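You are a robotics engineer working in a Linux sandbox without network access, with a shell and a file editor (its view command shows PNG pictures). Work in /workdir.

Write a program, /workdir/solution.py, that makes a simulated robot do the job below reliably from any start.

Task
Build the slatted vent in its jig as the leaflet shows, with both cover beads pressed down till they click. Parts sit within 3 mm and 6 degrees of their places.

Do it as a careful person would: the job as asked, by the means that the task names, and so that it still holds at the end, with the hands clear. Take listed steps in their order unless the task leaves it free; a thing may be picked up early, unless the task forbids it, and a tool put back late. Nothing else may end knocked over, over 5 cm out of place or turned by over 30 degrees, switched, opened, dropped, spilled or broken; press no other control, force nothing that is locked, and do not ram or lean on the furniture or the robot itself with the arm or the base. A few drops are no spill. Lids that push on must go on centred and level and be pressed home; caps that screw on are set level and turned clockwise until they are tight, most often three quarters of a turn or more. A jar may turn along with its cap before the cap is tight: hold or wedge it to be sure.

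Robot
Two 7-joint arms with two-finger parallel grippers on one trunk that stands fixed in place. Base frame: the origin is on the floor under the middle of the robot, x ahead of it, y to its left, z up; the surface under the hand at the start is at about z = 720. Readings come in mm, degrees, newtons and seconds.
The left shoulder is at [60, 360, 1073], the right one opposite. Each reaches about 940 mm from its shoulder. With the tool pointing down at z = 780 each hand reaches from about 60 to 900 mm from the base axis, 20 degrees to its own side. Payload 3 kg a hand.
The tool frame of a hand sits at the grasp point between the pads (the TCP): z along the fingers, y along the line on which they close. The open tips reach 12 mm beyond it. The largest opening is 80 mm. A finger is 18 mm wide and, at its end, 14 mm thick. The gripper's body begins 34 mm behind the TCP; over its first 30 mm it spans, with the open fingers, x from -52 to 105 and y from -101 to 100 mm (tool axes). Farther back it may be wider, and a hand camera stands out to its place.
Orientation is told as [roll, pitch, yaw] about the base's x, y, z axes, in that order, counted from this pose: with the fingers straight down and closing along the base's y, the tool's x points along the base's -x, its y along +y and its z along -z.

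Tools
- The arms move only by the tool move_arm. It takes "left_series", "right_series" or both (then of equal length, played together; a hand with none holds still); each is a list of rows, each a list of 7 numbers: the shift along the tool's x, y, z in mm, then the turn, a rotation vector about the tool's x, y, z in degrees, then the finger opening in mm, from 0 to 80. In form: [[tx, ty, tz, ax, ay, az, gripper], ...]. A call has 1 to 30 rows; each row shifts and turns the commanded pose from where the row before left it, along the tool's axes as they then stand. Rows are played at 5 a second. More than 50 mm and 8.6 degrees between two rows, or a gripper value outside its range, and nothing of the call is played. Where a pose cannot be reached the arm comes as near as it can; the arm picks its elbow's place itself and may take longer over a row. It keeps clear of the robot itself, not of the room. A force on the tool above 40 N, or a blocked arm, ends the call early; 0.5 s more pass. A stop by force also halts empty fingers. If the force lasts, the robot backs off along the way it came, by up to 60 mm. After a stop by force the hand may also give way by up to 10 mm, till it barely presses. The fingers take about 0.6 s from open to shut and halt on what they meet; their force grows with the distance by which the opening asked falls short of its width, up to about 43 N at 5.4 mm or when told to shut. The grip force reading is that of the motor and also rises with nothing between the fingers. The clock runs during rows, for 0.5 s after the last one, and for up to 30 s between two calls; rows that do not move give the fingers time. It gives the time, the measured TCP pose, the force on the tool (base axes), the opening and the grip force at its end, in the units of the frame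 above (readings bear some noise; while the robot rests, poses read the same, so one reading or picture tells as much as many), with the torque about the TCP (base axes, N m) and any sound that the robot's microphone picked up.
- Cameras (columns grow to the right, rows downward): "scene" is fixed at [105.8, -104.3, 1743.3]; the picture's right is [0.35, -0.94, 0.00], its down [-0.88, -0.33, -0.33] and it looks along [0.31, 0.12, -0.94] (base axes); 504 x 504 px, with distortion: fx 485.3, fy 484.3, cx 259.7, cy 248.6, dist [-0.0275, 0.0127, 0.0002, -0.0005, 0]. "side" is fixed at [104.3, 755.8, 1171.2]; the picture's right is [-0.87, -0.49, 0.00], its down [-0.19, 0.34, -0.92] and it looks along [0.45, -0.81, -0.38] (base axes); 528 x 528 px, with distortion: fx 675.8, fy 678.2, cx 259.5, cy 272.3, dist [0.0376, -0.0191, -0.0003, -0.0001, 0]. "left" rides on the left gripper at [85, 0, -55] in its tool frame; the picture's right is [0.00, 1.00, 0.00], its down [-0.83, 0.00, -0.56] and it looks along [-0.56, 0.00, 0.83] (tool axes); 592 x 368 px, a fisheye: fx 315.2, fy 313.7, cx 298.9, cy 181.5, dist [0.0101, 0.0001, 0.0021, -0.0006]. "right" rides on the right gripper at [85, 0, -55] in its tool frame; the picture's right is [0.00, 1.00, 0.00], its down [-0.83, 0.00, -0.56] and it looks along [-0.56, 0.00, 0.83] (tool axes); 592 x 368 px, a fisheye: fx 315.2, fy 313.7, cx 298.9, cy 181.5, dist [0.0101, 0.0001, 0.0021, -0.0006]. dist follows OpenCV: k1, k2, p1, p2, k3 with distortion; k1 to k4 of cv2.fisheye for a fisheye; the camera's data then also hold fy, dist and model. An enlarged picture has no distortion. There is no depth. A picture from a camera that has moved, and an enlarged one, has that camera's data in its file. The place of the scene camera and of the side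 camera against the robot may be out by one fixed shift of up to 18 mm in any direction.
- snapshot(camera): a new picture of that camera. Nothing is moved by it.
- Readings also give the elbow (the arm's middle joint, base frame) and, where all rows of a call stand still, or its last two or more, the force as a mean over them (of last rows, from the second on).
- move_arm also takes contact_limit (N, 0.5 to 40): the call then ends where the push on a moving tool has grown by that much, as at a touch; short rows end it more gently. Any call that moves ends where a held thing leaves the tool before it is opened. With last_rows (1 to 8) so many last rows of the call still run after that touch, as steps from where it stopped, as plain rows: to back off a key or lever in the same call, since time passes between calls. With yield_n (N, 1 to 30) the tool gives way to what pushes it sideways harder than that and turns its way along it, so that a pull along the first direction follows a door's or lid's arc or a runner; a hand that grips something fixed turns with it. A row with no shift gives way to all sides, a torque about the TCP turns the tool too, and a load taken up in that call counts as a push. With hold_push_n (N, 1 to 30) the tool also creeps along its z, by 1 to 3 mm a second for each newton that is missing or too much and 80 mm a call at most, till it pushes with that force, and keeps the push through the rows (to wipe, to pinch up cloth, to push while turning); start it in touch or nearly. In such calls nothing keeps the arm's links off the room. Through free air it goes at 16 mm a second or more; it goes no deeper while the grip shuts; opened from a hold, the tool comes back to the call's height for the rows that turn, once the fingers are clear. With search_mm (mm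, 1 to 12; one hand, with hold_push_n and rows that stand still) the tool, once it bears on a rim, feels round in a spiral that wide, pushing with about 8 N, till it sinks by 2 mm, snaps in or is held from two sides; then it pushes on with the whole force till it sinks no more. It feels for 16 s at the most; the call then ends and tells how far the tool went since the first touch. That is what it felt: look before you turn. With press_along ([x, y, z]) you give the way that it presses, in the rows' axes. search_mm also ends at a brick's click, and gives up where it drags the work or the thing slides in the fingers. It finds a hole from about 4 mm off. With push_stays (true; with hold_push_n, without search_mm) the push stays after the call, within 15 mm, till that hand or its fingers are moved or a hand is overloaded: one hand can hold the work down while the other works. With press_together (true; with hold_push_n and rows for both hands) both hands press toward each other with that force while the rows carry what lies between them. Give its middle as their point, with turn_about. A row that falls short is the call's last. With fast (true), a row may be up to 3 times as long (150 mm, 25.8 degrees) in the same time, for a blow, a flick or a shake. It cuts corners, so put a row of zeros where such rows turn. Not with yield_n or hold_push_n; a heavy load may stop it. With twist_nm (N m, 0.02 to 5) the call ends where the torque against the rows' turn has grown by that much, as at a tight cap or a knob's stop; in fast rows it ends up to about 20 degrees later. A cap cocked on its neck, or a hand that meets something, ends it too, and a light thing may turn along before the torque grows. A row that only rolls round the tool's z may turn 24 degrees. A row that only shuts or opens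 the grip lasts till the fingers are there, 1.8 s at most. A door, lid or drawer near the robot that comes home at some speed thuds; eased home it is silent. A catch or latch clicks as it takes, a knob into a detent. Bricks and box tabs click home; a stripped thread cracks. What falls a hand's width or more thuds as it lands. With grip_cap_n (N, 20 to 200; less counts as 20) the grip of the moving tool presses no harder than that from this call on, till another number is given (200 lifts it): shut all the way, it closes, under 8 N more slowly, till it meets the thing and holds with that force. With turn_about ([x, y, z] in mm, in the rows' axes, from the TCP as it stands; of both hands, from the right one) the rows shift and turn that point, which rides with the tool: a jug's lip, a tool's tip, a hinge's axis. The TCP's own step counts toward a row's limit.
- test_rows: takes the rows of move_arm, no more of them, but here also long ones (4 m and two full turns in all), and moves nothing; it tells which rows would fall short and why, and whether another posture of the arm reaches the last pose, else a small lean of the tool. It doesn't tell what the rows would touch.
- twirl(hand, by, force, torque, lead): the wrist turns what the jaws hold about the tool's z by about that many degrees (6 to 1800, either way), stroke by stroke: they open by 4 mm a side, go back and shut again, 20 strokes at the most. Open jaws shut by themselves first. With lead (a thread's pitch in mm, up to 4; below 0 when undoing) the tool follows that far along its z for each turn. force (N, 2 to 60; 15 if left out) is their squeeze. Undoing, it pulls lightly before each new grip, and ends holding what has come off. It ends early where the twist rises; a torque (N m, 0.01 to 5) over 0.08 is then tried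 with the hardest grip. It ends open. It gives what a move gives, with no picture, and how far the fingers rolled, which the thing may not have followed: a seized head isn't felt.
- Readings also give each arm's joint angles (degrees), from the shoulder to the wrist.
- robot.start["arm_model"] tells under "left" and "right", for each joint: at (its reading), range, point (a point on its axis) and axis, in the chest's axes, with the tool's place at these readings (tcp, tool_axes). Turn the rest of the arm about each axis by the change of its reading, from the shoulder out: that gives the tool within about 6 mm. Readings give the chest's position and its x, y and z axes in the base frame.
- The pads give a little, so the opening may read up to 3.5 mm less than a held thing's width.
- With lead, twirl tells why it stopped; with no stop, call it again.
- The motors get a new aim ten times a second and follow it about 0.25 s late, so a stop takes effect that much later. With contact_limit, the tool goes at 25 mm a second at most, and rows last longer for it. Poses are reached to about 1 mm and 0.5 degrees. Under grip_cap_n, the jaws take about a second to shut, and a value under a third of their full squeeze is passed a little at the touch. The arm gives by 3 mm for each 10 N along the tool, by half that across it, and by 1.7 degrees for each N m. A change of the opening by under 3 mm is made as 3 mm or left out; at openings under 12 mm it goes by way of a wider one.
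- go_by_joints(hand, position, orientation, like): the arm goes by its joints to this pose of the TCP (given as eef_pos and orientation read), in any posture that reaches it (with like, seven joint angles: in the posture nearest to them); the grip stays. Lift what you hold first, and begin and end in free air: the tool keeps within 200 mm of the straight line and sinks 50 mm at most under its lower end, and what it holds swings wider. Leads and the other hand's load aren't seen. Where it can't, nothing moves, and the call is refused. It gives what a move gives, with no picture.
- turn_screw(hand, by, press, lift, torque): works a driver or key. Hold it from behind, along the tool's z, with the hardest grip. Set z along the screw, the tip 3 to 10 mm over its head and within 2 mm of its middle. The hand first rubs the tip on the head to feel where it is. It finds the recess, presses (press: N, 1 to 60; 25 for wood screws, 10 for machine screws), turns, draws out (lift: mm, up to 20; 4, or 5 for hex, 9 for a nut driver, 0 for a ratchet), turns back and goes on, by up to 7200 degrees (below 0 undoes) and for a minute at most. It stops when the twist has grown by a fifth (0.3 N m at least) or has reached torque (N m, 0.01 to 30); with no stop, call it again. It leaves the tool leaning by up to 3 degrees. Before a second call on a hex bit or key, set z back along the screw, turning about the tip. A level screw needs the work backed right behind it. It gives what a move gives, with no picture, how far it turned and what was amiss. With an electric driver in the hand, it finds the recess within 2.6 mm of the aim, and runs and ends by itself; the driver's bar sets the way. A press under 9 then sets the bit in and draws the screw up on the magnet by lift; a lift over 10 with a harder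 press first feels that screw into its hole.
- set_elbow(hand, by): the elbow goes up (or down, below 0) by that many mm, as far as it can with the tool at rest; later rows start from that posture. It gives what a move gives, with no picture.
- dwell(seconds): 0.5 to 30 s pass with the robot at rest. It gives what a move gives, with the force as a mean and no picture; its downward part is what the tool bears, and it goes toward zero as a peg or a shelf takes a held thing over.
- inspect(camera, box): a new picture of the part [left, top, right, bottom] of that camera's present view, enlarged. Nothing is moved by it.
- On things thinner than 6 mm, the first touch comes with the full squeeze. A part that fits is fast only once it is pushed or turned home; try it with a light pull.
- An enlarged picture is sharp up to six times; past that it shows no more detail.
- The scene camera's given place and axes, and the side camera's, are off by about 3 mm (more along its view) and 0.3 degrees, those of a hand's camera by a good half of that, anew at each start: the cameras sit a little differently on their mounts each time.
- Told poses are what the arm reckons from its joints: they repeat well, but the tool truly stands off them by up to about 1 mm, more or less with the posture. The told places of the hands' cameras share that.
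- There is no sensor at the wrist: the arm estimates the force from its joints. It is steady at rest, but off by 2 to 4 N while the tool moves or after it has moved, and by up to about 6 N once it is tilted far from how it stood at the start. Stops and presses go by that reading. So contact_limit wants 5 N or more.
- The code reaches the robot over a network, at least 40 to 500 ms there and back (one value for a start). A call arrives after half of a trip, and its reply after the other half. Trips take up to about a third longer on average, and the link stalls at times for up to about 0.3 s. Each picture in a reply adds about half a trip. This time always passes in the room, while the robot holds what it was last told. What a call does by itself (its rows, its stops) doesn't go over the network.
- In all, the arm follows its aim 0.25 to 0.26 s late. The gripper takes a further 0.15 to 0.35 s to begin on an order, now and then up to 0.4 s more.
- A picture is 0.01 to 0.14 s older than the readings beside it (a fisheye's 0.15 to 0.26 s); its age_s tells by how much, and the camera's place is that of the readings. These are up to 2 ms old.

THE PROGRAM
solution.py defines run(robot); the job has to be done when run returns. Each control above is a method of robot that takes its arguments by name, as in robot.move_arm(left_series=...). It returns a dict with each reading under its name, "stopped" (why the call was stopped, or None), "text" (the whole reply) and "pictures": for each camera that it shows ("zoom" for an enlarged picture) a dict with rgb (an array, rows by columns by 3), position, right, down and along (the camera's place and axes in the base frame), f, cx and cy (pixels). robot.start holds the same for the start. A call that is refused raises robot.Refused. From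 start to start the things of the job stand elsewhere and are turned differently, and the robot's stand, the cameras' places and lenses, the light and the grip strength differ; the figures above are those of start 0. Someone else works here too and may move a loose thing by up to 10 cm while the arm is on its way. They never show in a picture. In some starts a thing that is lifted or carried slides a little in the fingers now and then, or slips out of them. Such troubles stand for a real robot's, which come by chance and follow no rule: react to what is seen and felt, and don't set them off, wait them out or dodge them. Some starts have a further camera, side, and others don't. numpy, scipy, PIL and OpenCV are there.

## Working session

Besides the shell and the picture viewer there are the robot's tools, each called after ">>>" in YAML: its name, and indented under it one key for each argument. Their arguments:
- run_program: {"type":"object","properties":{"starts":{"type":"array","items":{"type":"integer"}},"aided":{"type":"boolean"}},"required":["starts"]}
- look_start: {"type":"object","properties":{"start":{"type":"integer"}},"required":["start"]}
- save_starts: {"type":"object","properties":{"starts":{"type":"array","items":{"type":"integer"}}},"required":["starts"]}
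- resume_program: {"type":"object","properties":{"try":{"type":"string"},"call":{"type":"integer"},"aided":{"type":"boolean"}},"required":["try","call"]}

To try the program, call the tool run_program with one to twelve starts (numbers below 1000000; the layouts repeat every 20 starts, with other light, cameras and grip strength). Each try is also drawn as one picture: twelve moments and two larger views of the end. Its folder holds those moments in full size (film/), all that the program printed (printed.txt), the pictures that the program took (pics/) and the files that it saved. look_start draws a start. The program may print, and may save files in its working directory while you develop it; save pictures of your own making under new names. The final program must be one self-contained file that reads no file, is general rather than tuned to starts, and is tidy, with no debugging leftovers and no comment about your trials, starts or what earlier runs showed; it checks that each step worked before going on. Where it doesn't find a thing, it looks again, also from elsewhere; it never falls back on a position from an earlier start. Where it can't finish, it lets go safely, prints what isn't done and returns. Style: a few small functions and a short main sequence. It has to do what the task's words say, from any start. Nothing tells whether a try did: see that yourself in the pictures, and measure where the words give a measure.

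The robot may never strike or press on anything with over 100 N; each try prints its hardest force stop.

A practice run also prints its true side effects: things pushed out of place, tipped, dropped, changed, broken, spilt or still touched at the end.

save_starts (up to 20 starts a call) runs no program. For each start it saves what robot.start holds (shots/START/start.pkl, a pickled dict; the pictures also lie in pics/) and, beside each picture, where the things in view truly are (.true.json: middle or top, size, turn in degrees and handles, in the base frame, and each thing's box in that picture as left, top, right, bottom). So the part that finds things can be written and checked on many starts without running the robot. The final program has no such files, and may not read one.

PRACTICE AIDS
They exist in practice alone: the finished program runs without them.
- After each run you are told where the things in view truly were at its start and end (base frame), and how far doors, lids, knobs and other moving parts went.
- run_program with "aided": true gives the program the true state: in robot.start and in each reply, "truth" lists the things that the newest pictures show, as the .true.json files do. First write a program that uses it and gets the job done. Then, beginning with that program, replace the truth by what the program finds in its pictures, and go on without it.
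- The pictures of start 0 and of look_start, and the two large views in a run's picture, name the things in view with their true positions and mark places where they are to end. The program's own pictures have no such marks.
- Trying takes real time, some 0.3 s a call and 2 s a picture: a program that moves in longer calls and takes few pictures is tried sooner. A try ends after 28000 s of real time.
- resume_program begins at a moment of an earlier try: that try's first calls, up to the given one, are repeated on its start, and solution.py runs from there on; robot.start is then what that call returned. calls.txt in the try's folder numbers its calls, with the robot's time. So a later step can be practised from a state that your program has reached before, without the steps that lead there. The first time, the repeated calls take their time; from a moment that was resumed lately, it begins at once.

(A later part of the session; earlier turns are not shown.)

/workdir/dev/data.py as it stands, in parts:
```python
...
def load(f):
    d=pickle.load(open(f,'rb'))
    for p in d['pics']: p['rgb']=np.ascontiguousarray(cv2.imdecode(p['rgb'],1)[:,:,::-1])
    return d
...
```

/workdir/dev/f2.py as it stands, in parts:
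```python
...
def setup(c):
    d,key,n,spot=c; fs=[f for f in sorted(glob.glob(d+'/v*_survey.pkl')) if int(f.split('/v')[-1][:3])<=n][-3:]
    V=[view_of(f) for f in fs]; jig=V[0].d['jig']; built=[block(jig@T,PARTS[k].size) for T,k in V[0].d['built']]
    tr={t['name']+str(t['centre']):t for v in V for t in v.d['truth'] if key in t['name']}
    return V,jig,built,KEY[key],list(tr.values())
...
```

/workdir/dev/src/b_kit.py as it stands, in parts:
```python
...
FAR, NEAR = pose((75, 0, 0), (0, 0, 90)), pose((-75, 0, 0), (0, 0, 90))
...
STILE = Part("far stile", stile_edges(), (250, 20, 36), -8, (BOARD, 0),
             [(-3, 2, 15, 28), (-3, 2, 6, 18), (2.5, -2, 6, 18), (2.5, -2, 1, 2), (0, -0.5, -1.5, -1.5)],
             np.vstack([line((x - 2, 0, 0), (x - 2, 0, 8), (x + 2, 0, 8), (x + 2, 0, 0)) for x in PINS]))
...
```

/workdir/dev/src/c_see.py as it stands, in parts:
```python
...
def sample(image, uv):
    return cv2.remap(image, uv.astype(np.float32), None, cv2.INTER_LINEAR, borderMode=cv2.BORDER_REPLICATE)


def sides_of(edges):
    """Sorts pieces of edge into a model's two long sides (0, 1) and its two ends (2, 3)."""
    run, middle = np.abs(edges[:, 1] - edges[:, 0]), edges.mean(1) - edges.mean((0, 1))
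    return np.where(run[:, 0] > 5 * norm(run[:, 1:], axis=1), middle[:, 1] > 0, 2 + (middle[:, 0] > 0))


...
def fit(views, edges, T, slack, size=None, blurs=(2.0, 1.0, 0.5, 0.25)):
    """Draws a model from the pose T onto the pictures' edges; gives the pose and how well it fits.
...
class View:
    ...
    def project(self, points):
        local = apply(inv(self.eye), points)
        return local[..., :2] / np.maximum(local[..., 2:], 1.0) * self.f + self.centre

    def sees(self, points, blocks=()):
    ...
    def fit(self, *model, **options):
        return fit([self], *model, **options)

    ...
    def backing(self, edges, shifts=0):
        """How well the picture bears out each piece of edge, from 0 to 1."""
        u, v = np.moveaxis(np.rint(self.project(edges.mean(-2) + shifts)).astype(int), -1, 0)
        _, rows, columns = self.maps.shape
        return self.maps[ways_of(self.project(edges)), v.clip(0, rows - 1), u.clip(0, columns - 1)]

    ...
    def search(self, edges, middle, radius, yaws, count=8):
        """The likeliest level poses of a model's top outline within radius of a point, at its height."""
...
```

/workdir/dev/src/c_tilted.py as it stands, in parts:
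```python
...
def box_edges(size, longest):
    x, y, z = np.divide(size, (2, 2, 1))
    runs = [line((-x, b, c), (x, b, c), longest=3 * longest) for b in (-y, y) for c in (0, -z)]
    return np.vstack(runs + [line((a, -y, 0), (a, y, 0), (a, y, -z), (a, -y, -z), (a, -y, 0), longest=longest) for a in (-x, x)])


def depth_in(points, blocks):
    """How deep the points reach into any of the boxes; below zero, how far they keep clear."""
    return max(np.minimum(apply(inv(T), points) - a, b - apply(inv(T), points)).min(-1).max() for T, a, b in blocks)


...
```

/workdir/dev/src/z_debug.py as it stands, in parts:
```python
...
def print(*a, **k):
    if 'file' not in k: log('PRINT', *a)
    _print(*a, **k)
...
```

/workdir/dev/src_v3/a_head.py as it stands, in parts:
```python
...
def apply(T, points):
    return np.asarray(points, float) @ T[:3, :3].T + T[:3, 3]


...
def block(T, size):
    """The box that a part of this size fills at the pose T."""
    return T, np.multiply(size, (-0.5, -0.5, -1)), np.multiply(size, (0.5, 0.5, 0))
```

```bash
cd /workdir/dev; cat > f3.py <<'E'
from f2 import *
def face_points(size):
    l,w,h=size; xs=np.linspace(-.42,.42,16)*l; u=np.array([-.28,0,.28])
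    F=[[(x,b*w,z) for x in xs for b in u] for z in (0,-h)]+[[(x,y,-h/2+b*h) for x in xs for b in u] for y in (-w/2,w/2)]
    return np.array(F), np.array([(0,0,1),(0,0,-1),(0,-1,0),(0,1,0)]), np.array([w,w,h,h])
def feats(V,T,part):
    F,N,W=face_points(part.size); dev=[]; ws=[]; cols=[]
    for v in V:
        e=apply(inv(T),v.eye[:3,3]); e=e/norm(e)
        for f,n,w in zip(F,N,W):
            a=e@n*w
            if a<5: continue
            P=apply(T,f); seen=v.sees(P)
            if seen.sum()<12: continue
            t=sample(v.tones,v.project(P[seen])[None])[0]
            dev.append(norm(t-np.median(t,0),axis=1).mean()); ws.append(a*seen.mean()); cols.append(np.median(t,0))
    if not ws: return 9,np.zeros(3)
    return np.average(dev,weights=ws),np.average(cols,0,ws)
def label(T,part,tr):
    c=apply(T,(0,0,-part.size[2]/2+4*(part is STILE)))
    if not tr: return 'F',None
    t=min(tr,key=lambda t:norm(c-t['centre'])); e=norm(c-t['centre'])
    tilt=np.degrees(np.arccos(abs(T[2,2]))); tt=min(t['tilt'],180-t['tilt'])
    if e>7 or abs(tilt-tt)>15: return 'F',None
    return ('R' if is_ready(t,part) else 'S'),t
def is_ready(t,part):
    r=t['centre'][2]-part.size[2]/2-4*(part is STILE)-720
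    return (min(t['tilt'],180-t['tilt'])<2 and min(abs(r-x) for x in part.rests)<2) or (abs(t['tilt']-40)<2 and abs(t['centre'][2]-756)<2)
def rows(item):
    c,cand=item; V,jig,built,part,tr=setup(c); E=box_edges(part.size,3); out=[]
    ref=np.median([sample(v.tones,v.project(apply(jig@NEAR,[(x,-5,0) for x in range(-100,101,10)]))[None])[0] for v in V],(0,1))
    for T,q,s in sorted(cand,key=lambda c:-c[1]*c[2]):
        pen=depth_in(apply(T,E),built); low=apply(T,E)[...,2].min()
        if pen>6 or low<716 or q*s<.2: continue
        m=apply(T,(0,0,-part.size[2]/2))
        if any(norm(m-o['m'])<2 for o in out): continue
        dev,col=feats(V,T,part); lab,t=label(T,part,tr)
        out.append(dict(m=m,j=apply(inv(jig),m),T=T,q=q,s=s,pen=pen,dev=dev,col=col,lab=lab,t=t,ref=ref))
    strays=[t for t in tr if not is_ready(t,part) and norm(np.array(t['centre'])[:2]-c[3][:2])<170]
    return c,out,strays
if __name__=='__main__':
    from multiprocessing import Pool
    R=Pool(2).map(rows,pickle.load(open(sys.argv[1],'rb')),1); pickle.dump(R,open('rows.pkl','wb'))
    f=lambda o:'%.2f %.2f d%.2f c%.2f %.2f b%.1f'%(o['q'],o['s'],o['dev'],o['col'][0]-o['col'][2],o['col'][1]-o['col'][2],o['col'].mean())
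    for c,out,strays in R:
        S=[o for o in out if o['lab']=='S']; F=[o for o in out if o['lab']=='F' and o['j'][0]<235 and o['pen']<4]
        if strays or (F and F[0]['q']*F[0]['s']>.36):
            print(c[0][-3:],c[1],c[2],'|',(f(S[0])+' p%.0f'%S[0]['pen']) if S else ('MISS' if strays else '-'),[(t['centre'][2],t['tilt']) for t in strays],'| F',f(F[0])+str(F[0]['j'].round().astype(int)) if F else '')
E
OMP_NUM_THREADS=1 python f3.py c22.pkl
```

```text
200 rail 28 | 0.71 0.73 d0.06 c0.48 0.31 b5.1 p-253 [(729.0, 90)] | F 0.52 0.49 d0.24 c0.25 0.12 b4.3[  31 -286   -9]
200 rail 31 | 0.71 0.75 d0.06 c0.48 0.31 b5.1 p-254 [(729.0, 90)] | F 0.53 0.54 d0.22 c0.24 0.11 b4.5[   2 -292   16]
200 slat 64 | - [] | F 0.62 0.64 d0.15 c0.29 0.19 b5.2[ 32 235 -13]
201 slat 46 | 0.70 0.84 d0.04 c0.27 0.17 b5.2 p0 [(776.0, 90)] | F 0.50 0.59 d0.09 c0.40 0.23 b4.9[ -8  17 -37]
201 bead 79 | 0.77 0.65 d0.11 c0.24 0.09 b4.8 p1 [(777.0, 0)] | F 0.87 0.53 d0.06 c0.44 0.27 b5.1[ 86   1 -11]
202 stile 9 | 0.83 0.78 d0.24 c0.57 0.35 b4.8 p-64 [(771.0, 7)] | F 0.53 0.57 d0.12 c0.33 0.20 b5.2[218  54 -12]
202 slat 43 | - [] | F 0.71 0.81 d0.28 c0.24 0.12 b4.4[ 51 254 -34]
202 slat 46 | - [] | F 0.69 0.72 d0.05 c0.35 0.21 b5.1[ 33 235 -17]
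202 slat 52 | - [] | F 0.61 0.61 d0.07 c0.33 0.19 b4.9[226  32 -25]
202 slat 58 | 0.78 0.92 d0.07 c0.36 0.22 b5.3 p-38 [(740.0, 90)] | F 
202 slat 61 | - [] | F 0.54 0.67 d0.06 c0.36 0.21 b5.1[166  -1 -16]
203 slat 34 | 0.62 0.81 d0.04 c0.39 0.26 b5.4 p-60 [(752.0, 90)] | F 0.61 0.62 d0.07 c0.34 0.19 b5.3[220 115  16]
203 slat 58 | 0.65 0.86 d0.05 c0.44 0.28 b5.3 p1 [(776.0, 90), (756.0, 140)] | F 0.64 0.59 d0.09 c0.40 0.26 b5.2[-10 236 -14]
203 slat 61 | MISS [(756.0, 140)] | F 0.62 0.66 d0.04 c0.27 0.20 b5.4[165   1 -15]
203 slat 79 | 0.73 0.85 d0.03 c0.16 0.15 b5.6 p1 [(776.0, 90), (756.0, 140)] | F 0.64 0.63 d0.04 c0.51 0.37 b5.4[ 92   3 -14]
203 slat 82 | MISS [(756.0, 140)] | F 0.61 0.51 d0.33 c0.47 0.30 b5.3[12  0 16]
205 slat 46 | 0.76 0.80 d0.07 c0.31 0.18 b4.9 p-6 [(766.0, 9)] | F 0.68 0.63 d0.09 c0.24 0.15 b5.3[123 236 -16]
205 slat 67 | 0.53 0.86 d0.04 c0.27 0.17 b5.3 p-24 [(752.0, 90)] | F 0.51 0.76 d0.04 c0.27 0.16 b5.3[-35 220 -15]
205 slat 70 | - [] | F 0.56 0.65 d0.08 c0.22 0.14 b5.1[166  -2 -16]
206 rail 19 | - [] | F 0.66 0.60 d0.23 c0.42 0.27 b4.9[ 77  51 -16]
206 slat 58 | 0.75 0.90 d0.08 c0.19 0.14 b5.1 p-13 [(755.0, 9), (752.0, 90)] | F 0.59 0.67 d0.19 c0.16 0.12 b5.2[ 31 241 -14]
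206 slat 61 | - [] | F 0.55 0.67 d0.05 c0.26 0.17 b5.0[166  -5 -12]
206 slat 64 | - [] | F 0.59 0.72 d0.05 c0.26 0.16 b5.0[166  -1 -16]
206 slat 82 | MISS [(756.0, 140)] | F 0.55 0.60 d0.06 c0.13 0.07 b4.7[-33 306 -37]
206 slat 85 | - [] | F 0.66 0.58 d0.20 c0.36 0.22 b4.7[ -6  16 -35]
206 bead 106 | 0.68 0.75 d0.10 c0.34 0.15 b4.4 p-4 [(769.0, 19)] | F 0.67 0.58 d0.23 c0.22 0.12 b4.6[-92 -82  -6]
206 bead 109 | - [] | F 0.65 0.75 d0.13 c0.27 0.11 b4.6[163  -2 -32]
206 bead 112 | - [] | F 0.64 0.67 d0.13 c0.27 0.11 b4.6[162  -4 -33]
209 rail 25 | - [] | F 0.69 0.53 d0.25 c0.48 0.30 b5.1[ 75  51 -18]
209 slat 40 | 0.65 0.86 d0.04 c0.31 0.20 b5.4 p-91 [(740.0, 90)] | F 0.65 0.67 d0.29 c0.22 0.11 b4.5[ 93 252 -39]
209 slat 43 | 0.55 0.91 d0.04 c0.32 0.20 b5.3 p-57 [(740.0, 90)] | F 0.57 0.60 d0.04 c0.32 0.20 b5.3[160  -1 -36]
209 slat 58 | 0.74 0.83 d0.06 c0.43 0.25 b5.1 p-0 [(790.0, 0)] | F 0.69 0.63 d0.12 c0.43 0.26 b5.0[  7 -75 -42]
209 slat 91 | 0.67 0.87 d0.04 c0.29 0.19 b5.4 p-44 [(752.0, 90)] | F 0.54 0.57 d0.12 c0.28 0.15 b4.8[-108  144  -16]
209 slat 94 | - [] | F 0.69 0.56 d0.15 c0.09 0.06 b5.4[234  63  -2]
213 slat 34 | 0.54 0.86 d0.04 c0.30 0.17 b5.3 p-59 [(752.0, 90)] | F 0.56 0.59 d0.28 c0.16 0.06 b4.4[ 49 223  -4]
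213 slat 37 | - [] | F 0.56 0.73 d0.05 c0.26 0.16 b5.2[165  -3 -19]
213 slat 52 | - [] | F 0.59 0.67 d0.07 c0.27 0.15 b5.1[ 34 236 -17]
213 slat 67 | - [] | F 0.69 0.59 d0.10 c0.28 0.18 b4.9[161  -7 -16]
```

```bash
cd /workdir/dev; cat > f4.py <<'E'
from f3 import *
def standing(V,part,mid,jig):
    out=[]
    for rest in part.rests:
        lv=720+rest+part.size[2]
        for T in V[1].search(part.edges,np.array([*mid[:2],lv]),200,range(0,360 if part is STILE else 180,2),12):
            out.append((*fit(V,part.edges,T,(3,3,.2,.1,.1,2),part.size),V[1].fit(part.edges,T,(3,3,.2,.1,.1,2),part.size)[1]))
    return out
def s2(V,T,part):
    E=box_edges(part.size,3); P=apply(T,E); sd=np.maximum(sides_of(E),1); r=[]
    for v in V:
        seen=v.sees(P.mean(1),[block(T,part.size)]); b=v.backing(P)
        r.append([(b[seen&(sd==k)].sum()+.6)/((seen&(sd==k)).sum()+1) for k in (1,1,2,3)])
    return np.prod(np.array(r)+.1)**(1/12)-.1, np.mean(r,0)[0]
def work(item):
    c,out,strays=item; V,jig,built,part,tr=setup(c)
    st=[(T,q,q1,label(T,part,tr)[0]) for T,q,q1 in standing(V,part,c[3],jig) if q>.5]
    for o in out: o['s2'],o['long']=s2(V,o['T'],part)
    return c,out,strays,st
if __name__=='__main__':
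    from multiprocessing import Pool
    R=Pool(2).map(work,pickle.load(open('rows.pkl','rb')),1); pickle.dump(R,open('rows2.pkl','wb'))
    for lab in 'RSF':
        print(lab,np.histogram([q for c,_,_,st in R for T,q,q1,l in st if l==lab],np.arange(.5,1.01,.05))[0],np.histogram([q1 for c,_,_,st in R for T,q,q1,l in st if l==lab],np.arange(.5,1.01,.05))[0])
    print([(c[0][-3:],c[1],c[2],round(q,2),l,T[:3,3].round().tolist()) for c,_,_,st in R for T,q,q1,l in st if l!='R' and q>.68])
E
time OMP_NUM_THREADS=1 python f4.py | sed 's/np.float64//g'
```

```text
R [ 3  0  2  9  6 17 29 13  4  3] [ 2  0  0  0  1  1  6 22 52  2]
S [0 0 0 0 0 0 1 0 0 0] [0 0 0 0 0 0 0 1 0 0]
F [98 33  7  1  0  0  0  0  0  0] [16 36 37 29 12  3  0  1  0  0]
[('206', 'slat', 58, (0.84), 'S', [341.0, 225.0, 772.0]), ('209', 'slat', 58, (0.68), 'F', [501.0, 64.0, 772.0])]
real	1m36.553s
user	3m4.002s
sys	0m4.503s
```

```bash
cd /workdir/dev; cat > f5.py <<'E'
from f4 import *
def work(item):
    c,out,strays,st=item; V,jig,built,part,tr=setup(c); E=box_edges(part.size,3)
    ready=[block(T,part.size) for T,q,_,_ in st if q>.65]
    for o in out:
        o['pen2']=depth_in(apply(o['T'],E),built+ready)
        if o['pen2']<5: o['qe']=np.prod([v.fit(E,o['T'],(.7,.7,.7,.5,.3,.3),part.size,(.5,.3))[1] for v in V])**(1/3)
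    return c,out,strays,st
if __name__=='__main__':
    from multiprocessing import Pool
    R=Pool(2).map(work,pickle.load(open('rows2.pkl','rb')),1); pickle.dump(R,open('rows3.pkl','wb'))
    f=lambda o:'q%.2f e%.2f s%.2f %.2f l%.2f d%.2f p%.0f'%(o['q'],o['qe'],o['s'],o['s2'],o['long'],o['dev'],max(o['pen2'],-9))
    for c,out,strays,st in R:
        out=sorted([o for o in out if o['pen2']<5],key=lambda o:-o['s2']*o['qe'])
        S=[o for o in out if o['lab']=='S']; F=[o for o in out if o['lab']!='S' and o['j'][0]<235 and o['pen2']<2.5]
        if S or (F and F[0]['qe']*F[0]['s2']>.36):
            print(c[0][-3:],c[1],c[2],'|',f(S[0]) if S else ('MISS' if strays else '-'),'|',F[0]['lab']+' '+f(F[0])+str(F[0]['j'].round().astype(int)) if F else '')
E
time OMP_NUM_THREADS=1 python f5.py
```

```text
200 rail 16 | - | R q0.65 e0.74 s0.85 0.78 l0.86 d0.07 p0[ -29 -201  -17]
200 rail 28 | q0.71 e0.72 s0.73 0.70 l0.85 d0.06 p-9 | F q0.47 e0.50 s0.52 0.53 l0.73 d0.28 p-9[   0 -296   18]
200 rail 31 | q0.71 e0.77 s0.75 0.74 l0.87 d0.06 p-9 | F q0.53 e0.51 s0.54 0.56 l0.76 d0.22 p-9[   2 -292   16]
200 rail 34 | - | R q0.70 e0.75 s0.79 0.75 l0.86 d0.07 p0[163   0 -18]
200 slat 64 | - | R q0.70 e0.78 s0.75 0.76 l0.94 d0.08 p0[-12 235 -19]
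200 slat 67 | - | R q0.79 e0.85 s0.79 0.74 l0.93 d0.10 p0[161  -2 -19]
200 slat 73 | - | R q0.68 e0.75 s0.69 0.75 l0.92 d0.07 p1[160  -2 -15]
200 slat 79 | - | R q0.68 e0.77 s0.70 0.78 l0.93 d0.06 p1[160  -2 -17]
201 stile 10 | - | R q0.79 e0.91 s0.80 0.83 l0.86 d0.26 p0[150   0 -18]
201 slat 46 | q0.70 e0.79 s0.84 0.85 l0.92 d0.04 p0 | F q0.51 e0.47 s0.56 0.65 l0.84 d0.14 p-9[-103    4  -22]
201 slat 49 | - | R q0.70 e0.84 s0.72 0.74 l0.93 d0.09 p0[159  -1 -19]
201 bead 79 | q0.77 e0.78 s0.65 0.76 l0.85 d0.11 p1 | F q0.61 e0.65 s0.61 0.65 l0.77 d0.08 p-1[39  0 11]
201 bead 82 | - | R q0.72 e0.86 s0.83 0.80 l0.92 d0.11 p0[161   0 -32]
202 stile 9 | q0.83 e0.86 s0.78 0.81 l0.86 d0.24 p-9 | F q0.60 e0.63 s0.49 0.66 l0.70 d0.26 p-9[ 99   5 -12]
202 stile 12 | - | R q0.79 e0.87 s0.77 0.80 l0.84 d0.26 p0[161   1 -18]
202 slat 43 | - | R q0.71 e0.83 s0.79 0.77 l0.94 d0.08 p1[ 29 234 -18]
202 slat 46 | - | R q0.75 e0.82 s0.79 0.77 l0.91 d0.06 p1[-11 235 -19]
202 slat 49 | - | R q0.71 e0.80 s0.72 0.71 l0.93 d0.08 p1[161  -1 -19]
202 slat 52 | - | R q0.81 e0.75 s0.79 0.75 l0.94 d0.07 p1[160  -3 -16]
202 slat 55 | - | R q0.64 e0.80 s0.58 0.78 l0.91 d0.10 p1[161  -2 -18]
202 slat 58 | q0.78 e0.87 s0.92 0.92 l0.97 d0.07 p-9 | 
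202 slat 61 | - | R q0.71 e0.79 s0.74 0.72 l0.93 d0.06 p1[161  -1 -19]
202 slat 64 | - | R q0.83 e0.85 s0.83 0.83 l0.95 d0.06 p1[161   0 -19]
202 slat 67 | - | R q0.80 e0.84 s0.82 0.79 l0.95 d0.07 p1[161   0 -19]
203 slat 34 | q0.59 e0.67 s0.86 0.83 l0.92 d0.04 p-9 | R q0.68 e0.77 s0.76 0.76 l0.93 d0.13 p1[ 70 233 -17]
203 slat 37 | - | R q0.70 e0.80 s0.79 0.78 l0.92 d0.06 p1[161   1 -18]
203 slat 40 | - | R q0.69 e0.77 s0.66 0.76 l0.94 d0.03 p-9[161   2 -19]
203 slat 58 | q0.65 e0.75 s0.86 0.84 l0.92 d0.05 p1 | F q0.64 e0.65 s0.59 0.66 l0.92 d0.09 p-9[-10 236 -14]
203 slat 61 | MISS | R q0.65 e0.77 s0.77 0.76 l0.91 d0.07 p0[160   0 -18]
203 slat 79 | q0.73 e0.75 s0.85 0.84 l0.87 d0.03 p1 | F q0.58 e0.61 s0.69 0.74 l0.73 d0.45 p2[-14 -67   6]
203 slat 82 | MISS | R q0.69 e0.80 s0.78 0.76 l0.92 d0.05 p1[160   1 -17]
205 rail 22 | - | R q0.52 e0.57 s0.68 0.67 l0.81 d0.06 p1[ 140 -177  -17]
205 slat 46 | q0.76 e0.82 s0.80 0.77 l0.93 d0.07 p-6 | R q0.65 e0.72 s0.71 0.69 l0.85 d0.14 p1[114 235 -17]
205 slat 49 | - | R q0.62 e0.74 s0.76 0.73 l0.94 d0.09 p-9[160   1 -18]
205 slat 67 | q0.53 e0.65 s0.86 0.85 l0.91 d0.04 p-9 | R q0.62 e0.70 s0.61 0.68 l0.84 d0.10 p1[113 235 -17]
205 slat 70 | - | R q0.62 e0.72 s0.70 0.70 l0.92 d0.09 p1[161  -1 -18]
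206 rail 16 | - | R q0.58 e0.65 s0.75 0.68 l0.82 d0.09 p1[ -66 -189  -14]
206 rail 19 | - | R q0.58 e0.67 s0.73 0.72 l0.86 d0.09 p0[162   0 -18]
206 rail 22 | - | R q0.63 e0.68 s0.72 0.70 l0.82 d0.07 p2[162   0 -17]
206 slat 58 | q0.75 e0.81 s0.90 0.87 l0.93 d0.08 p-6 | R q0.75 e0.78 s0.67 0.68 l0.90 d0.13 p0[ 29 235 -19]
206 slat 61 | - | R q0.70 e0.74 s0.71 0.69 l0.91 d0.07 p1[161  -1 -15]
206 slat 64 | - | R q0.71 e0.73 s0.76 0.75 l0.92 d0.07 p2[160   0 -16]
206 slat 82 | MISS | R q0.69 e0.78 s0.69 0.66 l0.91 d0.11 p0[ 29 235 -18]
206 slat 85 | - | R q0.72 e0.76 s0.73 0.71 l0.90 d0.07 p1[162  -4 -17]
206 slat 88 | - | R q0.68 e0.80 s0.71 0.78 l0.95 d0.08 p1[161  -5 -18]
206 slat 91 | - | R q0.67 e0.76 s0.80 0.72 l0.93 d0.11 p1[160  -3 -20]
206 slat 94 | - | R q0.80 e0.79 s0.61 0.81 l0.90 d0.08 p-9[160  -5 -18]
206 bead 106 | q0.68 e0.70 s0.75 0.73 l0.81 d0.10 p-4 | F q0.67 e0.66 s0.58 0.67 l0.78 d0.23 p-1[-92 -82  -6]
206 bead 109 | - | R q0.71 e0.81 s0.79 0.77 l0.90 d0.12 p2[162   2 -29]
206 bead 112 | - | R q0.74 e0.83 s0.79 0.78 l0.90 d0.13 p2[160   0 -29]
209 rail 22 | - | R q0.69 e0.72 s0.76 0.72 l0.84 d0.10 p1[  47 -394  -34]
209 rail 25 | - | R q0.63 e0.72 s0.78 0.73 l0.85 d0.07 p0[161   0 -18]
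209 rail 28 | - | R q0.63 e0.70 s0.79 0.73 l0.86 d0.07 p0[163   1 -18]
209 slat 40 | q0.65 e0.68 s0.86 0.86 l0.86 d0.04 p-9 | R q0.81 e0.87 s0.82 0.82 l0.94 d0.09 p0[ 71 235 -19]
209 slat 43 | q0.55 e0.61 s0.91 0.89 l0.94 d0.04 p-9 | F q0.57 e0.62 s0.60 0.77 l0.94 d0.04 p-9[160  -1 -36]
209 slat 46 | - | R q0.75 e0.84 s0.80 0.77 l0.94 d0.11 p0[161   1 -19]
209 slat 58 | q0.74 e0.83 s0.83 0.83 l0.90 d0.06 p-0 | F q0.65 e0.61 s0.65 0.75 l0.84 d9.00 p-9[ 72 238 -16]
209 slat 61 | - | R q0.81 e0.86 s0.83 0.79 l0.95 d0.06 p0[160   0 -19]
209 slat 91 | q0.67 e0.72 s0.87 0.88 l0.92 d0.04 p-9 | F q0.59 e0.54 s0.41 0.56 l0.61 d0.31 p-9[-87  97  54]
209 slat 94 | - | R q0.81 e0.86 s0.77 0.75 l0.94 d0.09 p0[162   0 -19]
213 stile 10 | - | R q0.79 e0.88 s0.79 0.82 l0.84 d0.25 p0[160  -1 -18]
213 slat 34 | q0.54 e0.61 s0.86 0.88 l0.93 d0.04 p-9 | R q0.76 e0.78 s0.77 0.73 l0.93 d0.10 p1[ 70 234 -17]
213 slat 37 | - | R q0.78 e0.83 s0.80 0.78 l0.94 d0.09 p1[160  -1 -19]
213 slat 40 | - | R q0.77 e0.82 s0.60 0.78 l0.96 d0.07 p0[159  -1 -19]
213 slat 52 | - | R q0.66 e0.82 s0.80 0.78 l0.94 d0.09 p0[-56 234 -17]
213 slat 55 | - | R q0.75 e0.82 s0.79 0.79 l0.95 d0.09 p1[162   0 -19]
213 slat 58 | - | R q0.61 e0.69 s0.68 0.75 l0.95 d0.04 p1[161  -1 -17]
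213 slat 61 | - | R q0.62 e0.72 s0.66 0.75 l0.91 d0.04 p0[161  -1 -19]
213 slat 64 | - | R q0.80 e0.84 s0.72 0.82 l0.95 d0.09 p0[162  -1 -19]
213 slat 67 | - | R q0.75 e0.79 s0.59 0.78 l0.93 d0.09 p0[161   0 -18]
213 slat 70 | - | R q0.74 e0.84 s0.77 0.75 l0.94 d0.09 p0[161  -1 -18]
213 slat 73 | - | R q0.78 e0.84 s0.87 0.85 l0.95 d0.06 p0[161   0 -19]
213 slat 76 | - | R q0.76 e0.78 s0.69 0.77 l0.92 d0.09 p0[161   0 -19]
real	0m14.562s
user	0m27.417s
sys	0m0.628s
```

```bash
cd /workdir/dev; cat > f6.py <<'E'
from f4 import *
R=pickle.load(open('rows3.pkl','rb'))
f=lambda o:'q%.2f e%.2f s%.2f %.2f d%.2f'%(o['q'],o['qe'],o['s'],o['s2'],o['dev'])
L=[]
for c,out,strays,st in R:
    part=KEY[c[1]]; ready=[block(T,part.size) for T,q,_,_ in st if q>.62]
    axis=np.linspace((-.45*part.size[0],0,-part.size[2]/2),(.45*part.size[0],0,-part.size[2]/2),20)
    out=[o for o in out if o['pen']<3.5 and 'qe' in o and (not ready or depth_in(apply(o['T'],axis),ready)<-1.5)]
    out.sort(key=lambda o:-o['s']*o['s2'])
    if out and out[0]['lab']!='S': L.append((out[0]['s']*out[0]['s2'],c,out[0],strays))
for k,c,o,strays in sorted(L,key=lambda l:-l[0])[:26]: print('%.2f'%k,c[0][-3:],c[1],c[2],o['lab'],f(o),o['j'].round().astype(int),np.degrees(np.arcsin(o['T'][2,:2])).round())
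E
OMP_NUM_THREADS=1 python f6.py
```

```text
0.65 202 slat 43 F q0.71 e0.72 s0.81 0.81 d0.28 [ 51 254 -34] [ -6. -84.]
0.53 206 slat 85 F q0.67 e0.71 s0.73 0.73 d0.05 [259  95  -1] [ -5. -40.]
0.52 202 slat 46 F q0.65 e0.70 s0.69 0.75 d0.28 [ 12 254 -34] [ -6. -82.]
0.51 202 slat 52 F q0.65 e0.58 s0.73 0.71 d0.20 [263 114 -15] [ 5. 21.]
0.51 206 slat 64 F q0.59 e0.66 s0.72 0.70 d0.05 [166  -1 -16] [  1. -19.]
0.50 203 slat 40 R q0.69 e0.77 s0.66 0.76 d0.03 [161   2 -19] [ 0. -0.]
0.50 202 slat 64 F q0.67 e0.65 s0.69 0.72 d0.15 [270 117 -22] [10. 22.]
0.50 213 slat 37 F q0.73 e0.72 s0.73 0.69 d0.04 [261  92  -5] [  4. -38.]
0.50 206 bead 112 F q0.74 e0.71 s0.72 0.69 d0.29 [304  51 -32] [-2. 51.]
0.49 206 slat 94 R q0.80 e0.79 s0.61 0.81 d0.08 [160  -5 -18] [-0. -1.]
0.49 213 slat 52 F q0.59 e0.66 s0.62 0.78 d0.26 [-34 254 -33] [  6. -83.]
0.49 200 slat 67 F q0.69 e0.73 s0.68 0.71 d0.44 [334  -1  -4] [ 16. -46.]
0.48 202 slat 49 F q0.68 e0.67 s0.71 0.68 d0.07 [252 -26 -16] [  7. -33.]
0.48 206 slat 88 F q0.73 e0.69 s0.68 0.70 d0.12 [271  22 -22] [ -1. -23.]
0.48 205 slat 70 F q0.55 e0.62 s0.67 0.71 d0.14 [287 -32 -32] [  7. -41.]
0.46 213 slat 58 F q0.52 e0.51 s0.65 0.71 d0.21 [285  45 -24] [12. 26.]
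0.46 205 slat 49 F q0.56 e0.54 s0.65 0.71 d0.16 [280  88 -30] [ -4. -41.]
0.46 200 slat 73 F q0.54 e0.61 s0.66 0.69 d0.11 [310  64 -14] [ -0. -18.]
0.45 202 slat 67 F q0.65 e0.81 s0.64 0.71 d0.21 [284 122 -36] [ 2. 27.]
0.45 200 slat 64 F q0.55 e0.57 s0.67 0.67 d0.24 [  8 220  -3] [-11.  72.]
0.45 213 slat 40 F q0.59 e0.60 s0.69 0.65 d0.04 [280 -42 -14] [ -3. -21.]
0.45 213 slat 61 F q0.66 e0.69 s0.65 0.69 d0.44 [335  23  -3] [-23.  32.]
0.45 206 slat 91 F q0.61 e0.57 s0.73 0.61 d0.48 [324  91  -3] [-23.  31.]
0.44 200 slat 82 F q0.69 e0.54 s0.64 0.69 d0.16 [348  64 -30] [-3. 18.]
0.44 202 slat 61 F q0.68 e0.66 s0.66 0.67 d0.06 [263 115 -20] [ 5. 34.]
0.44 201 slat 49 F q0.56 e0.69 s0.64 0.69 d0.16 [272  44 -35] [  4. -34.]
```

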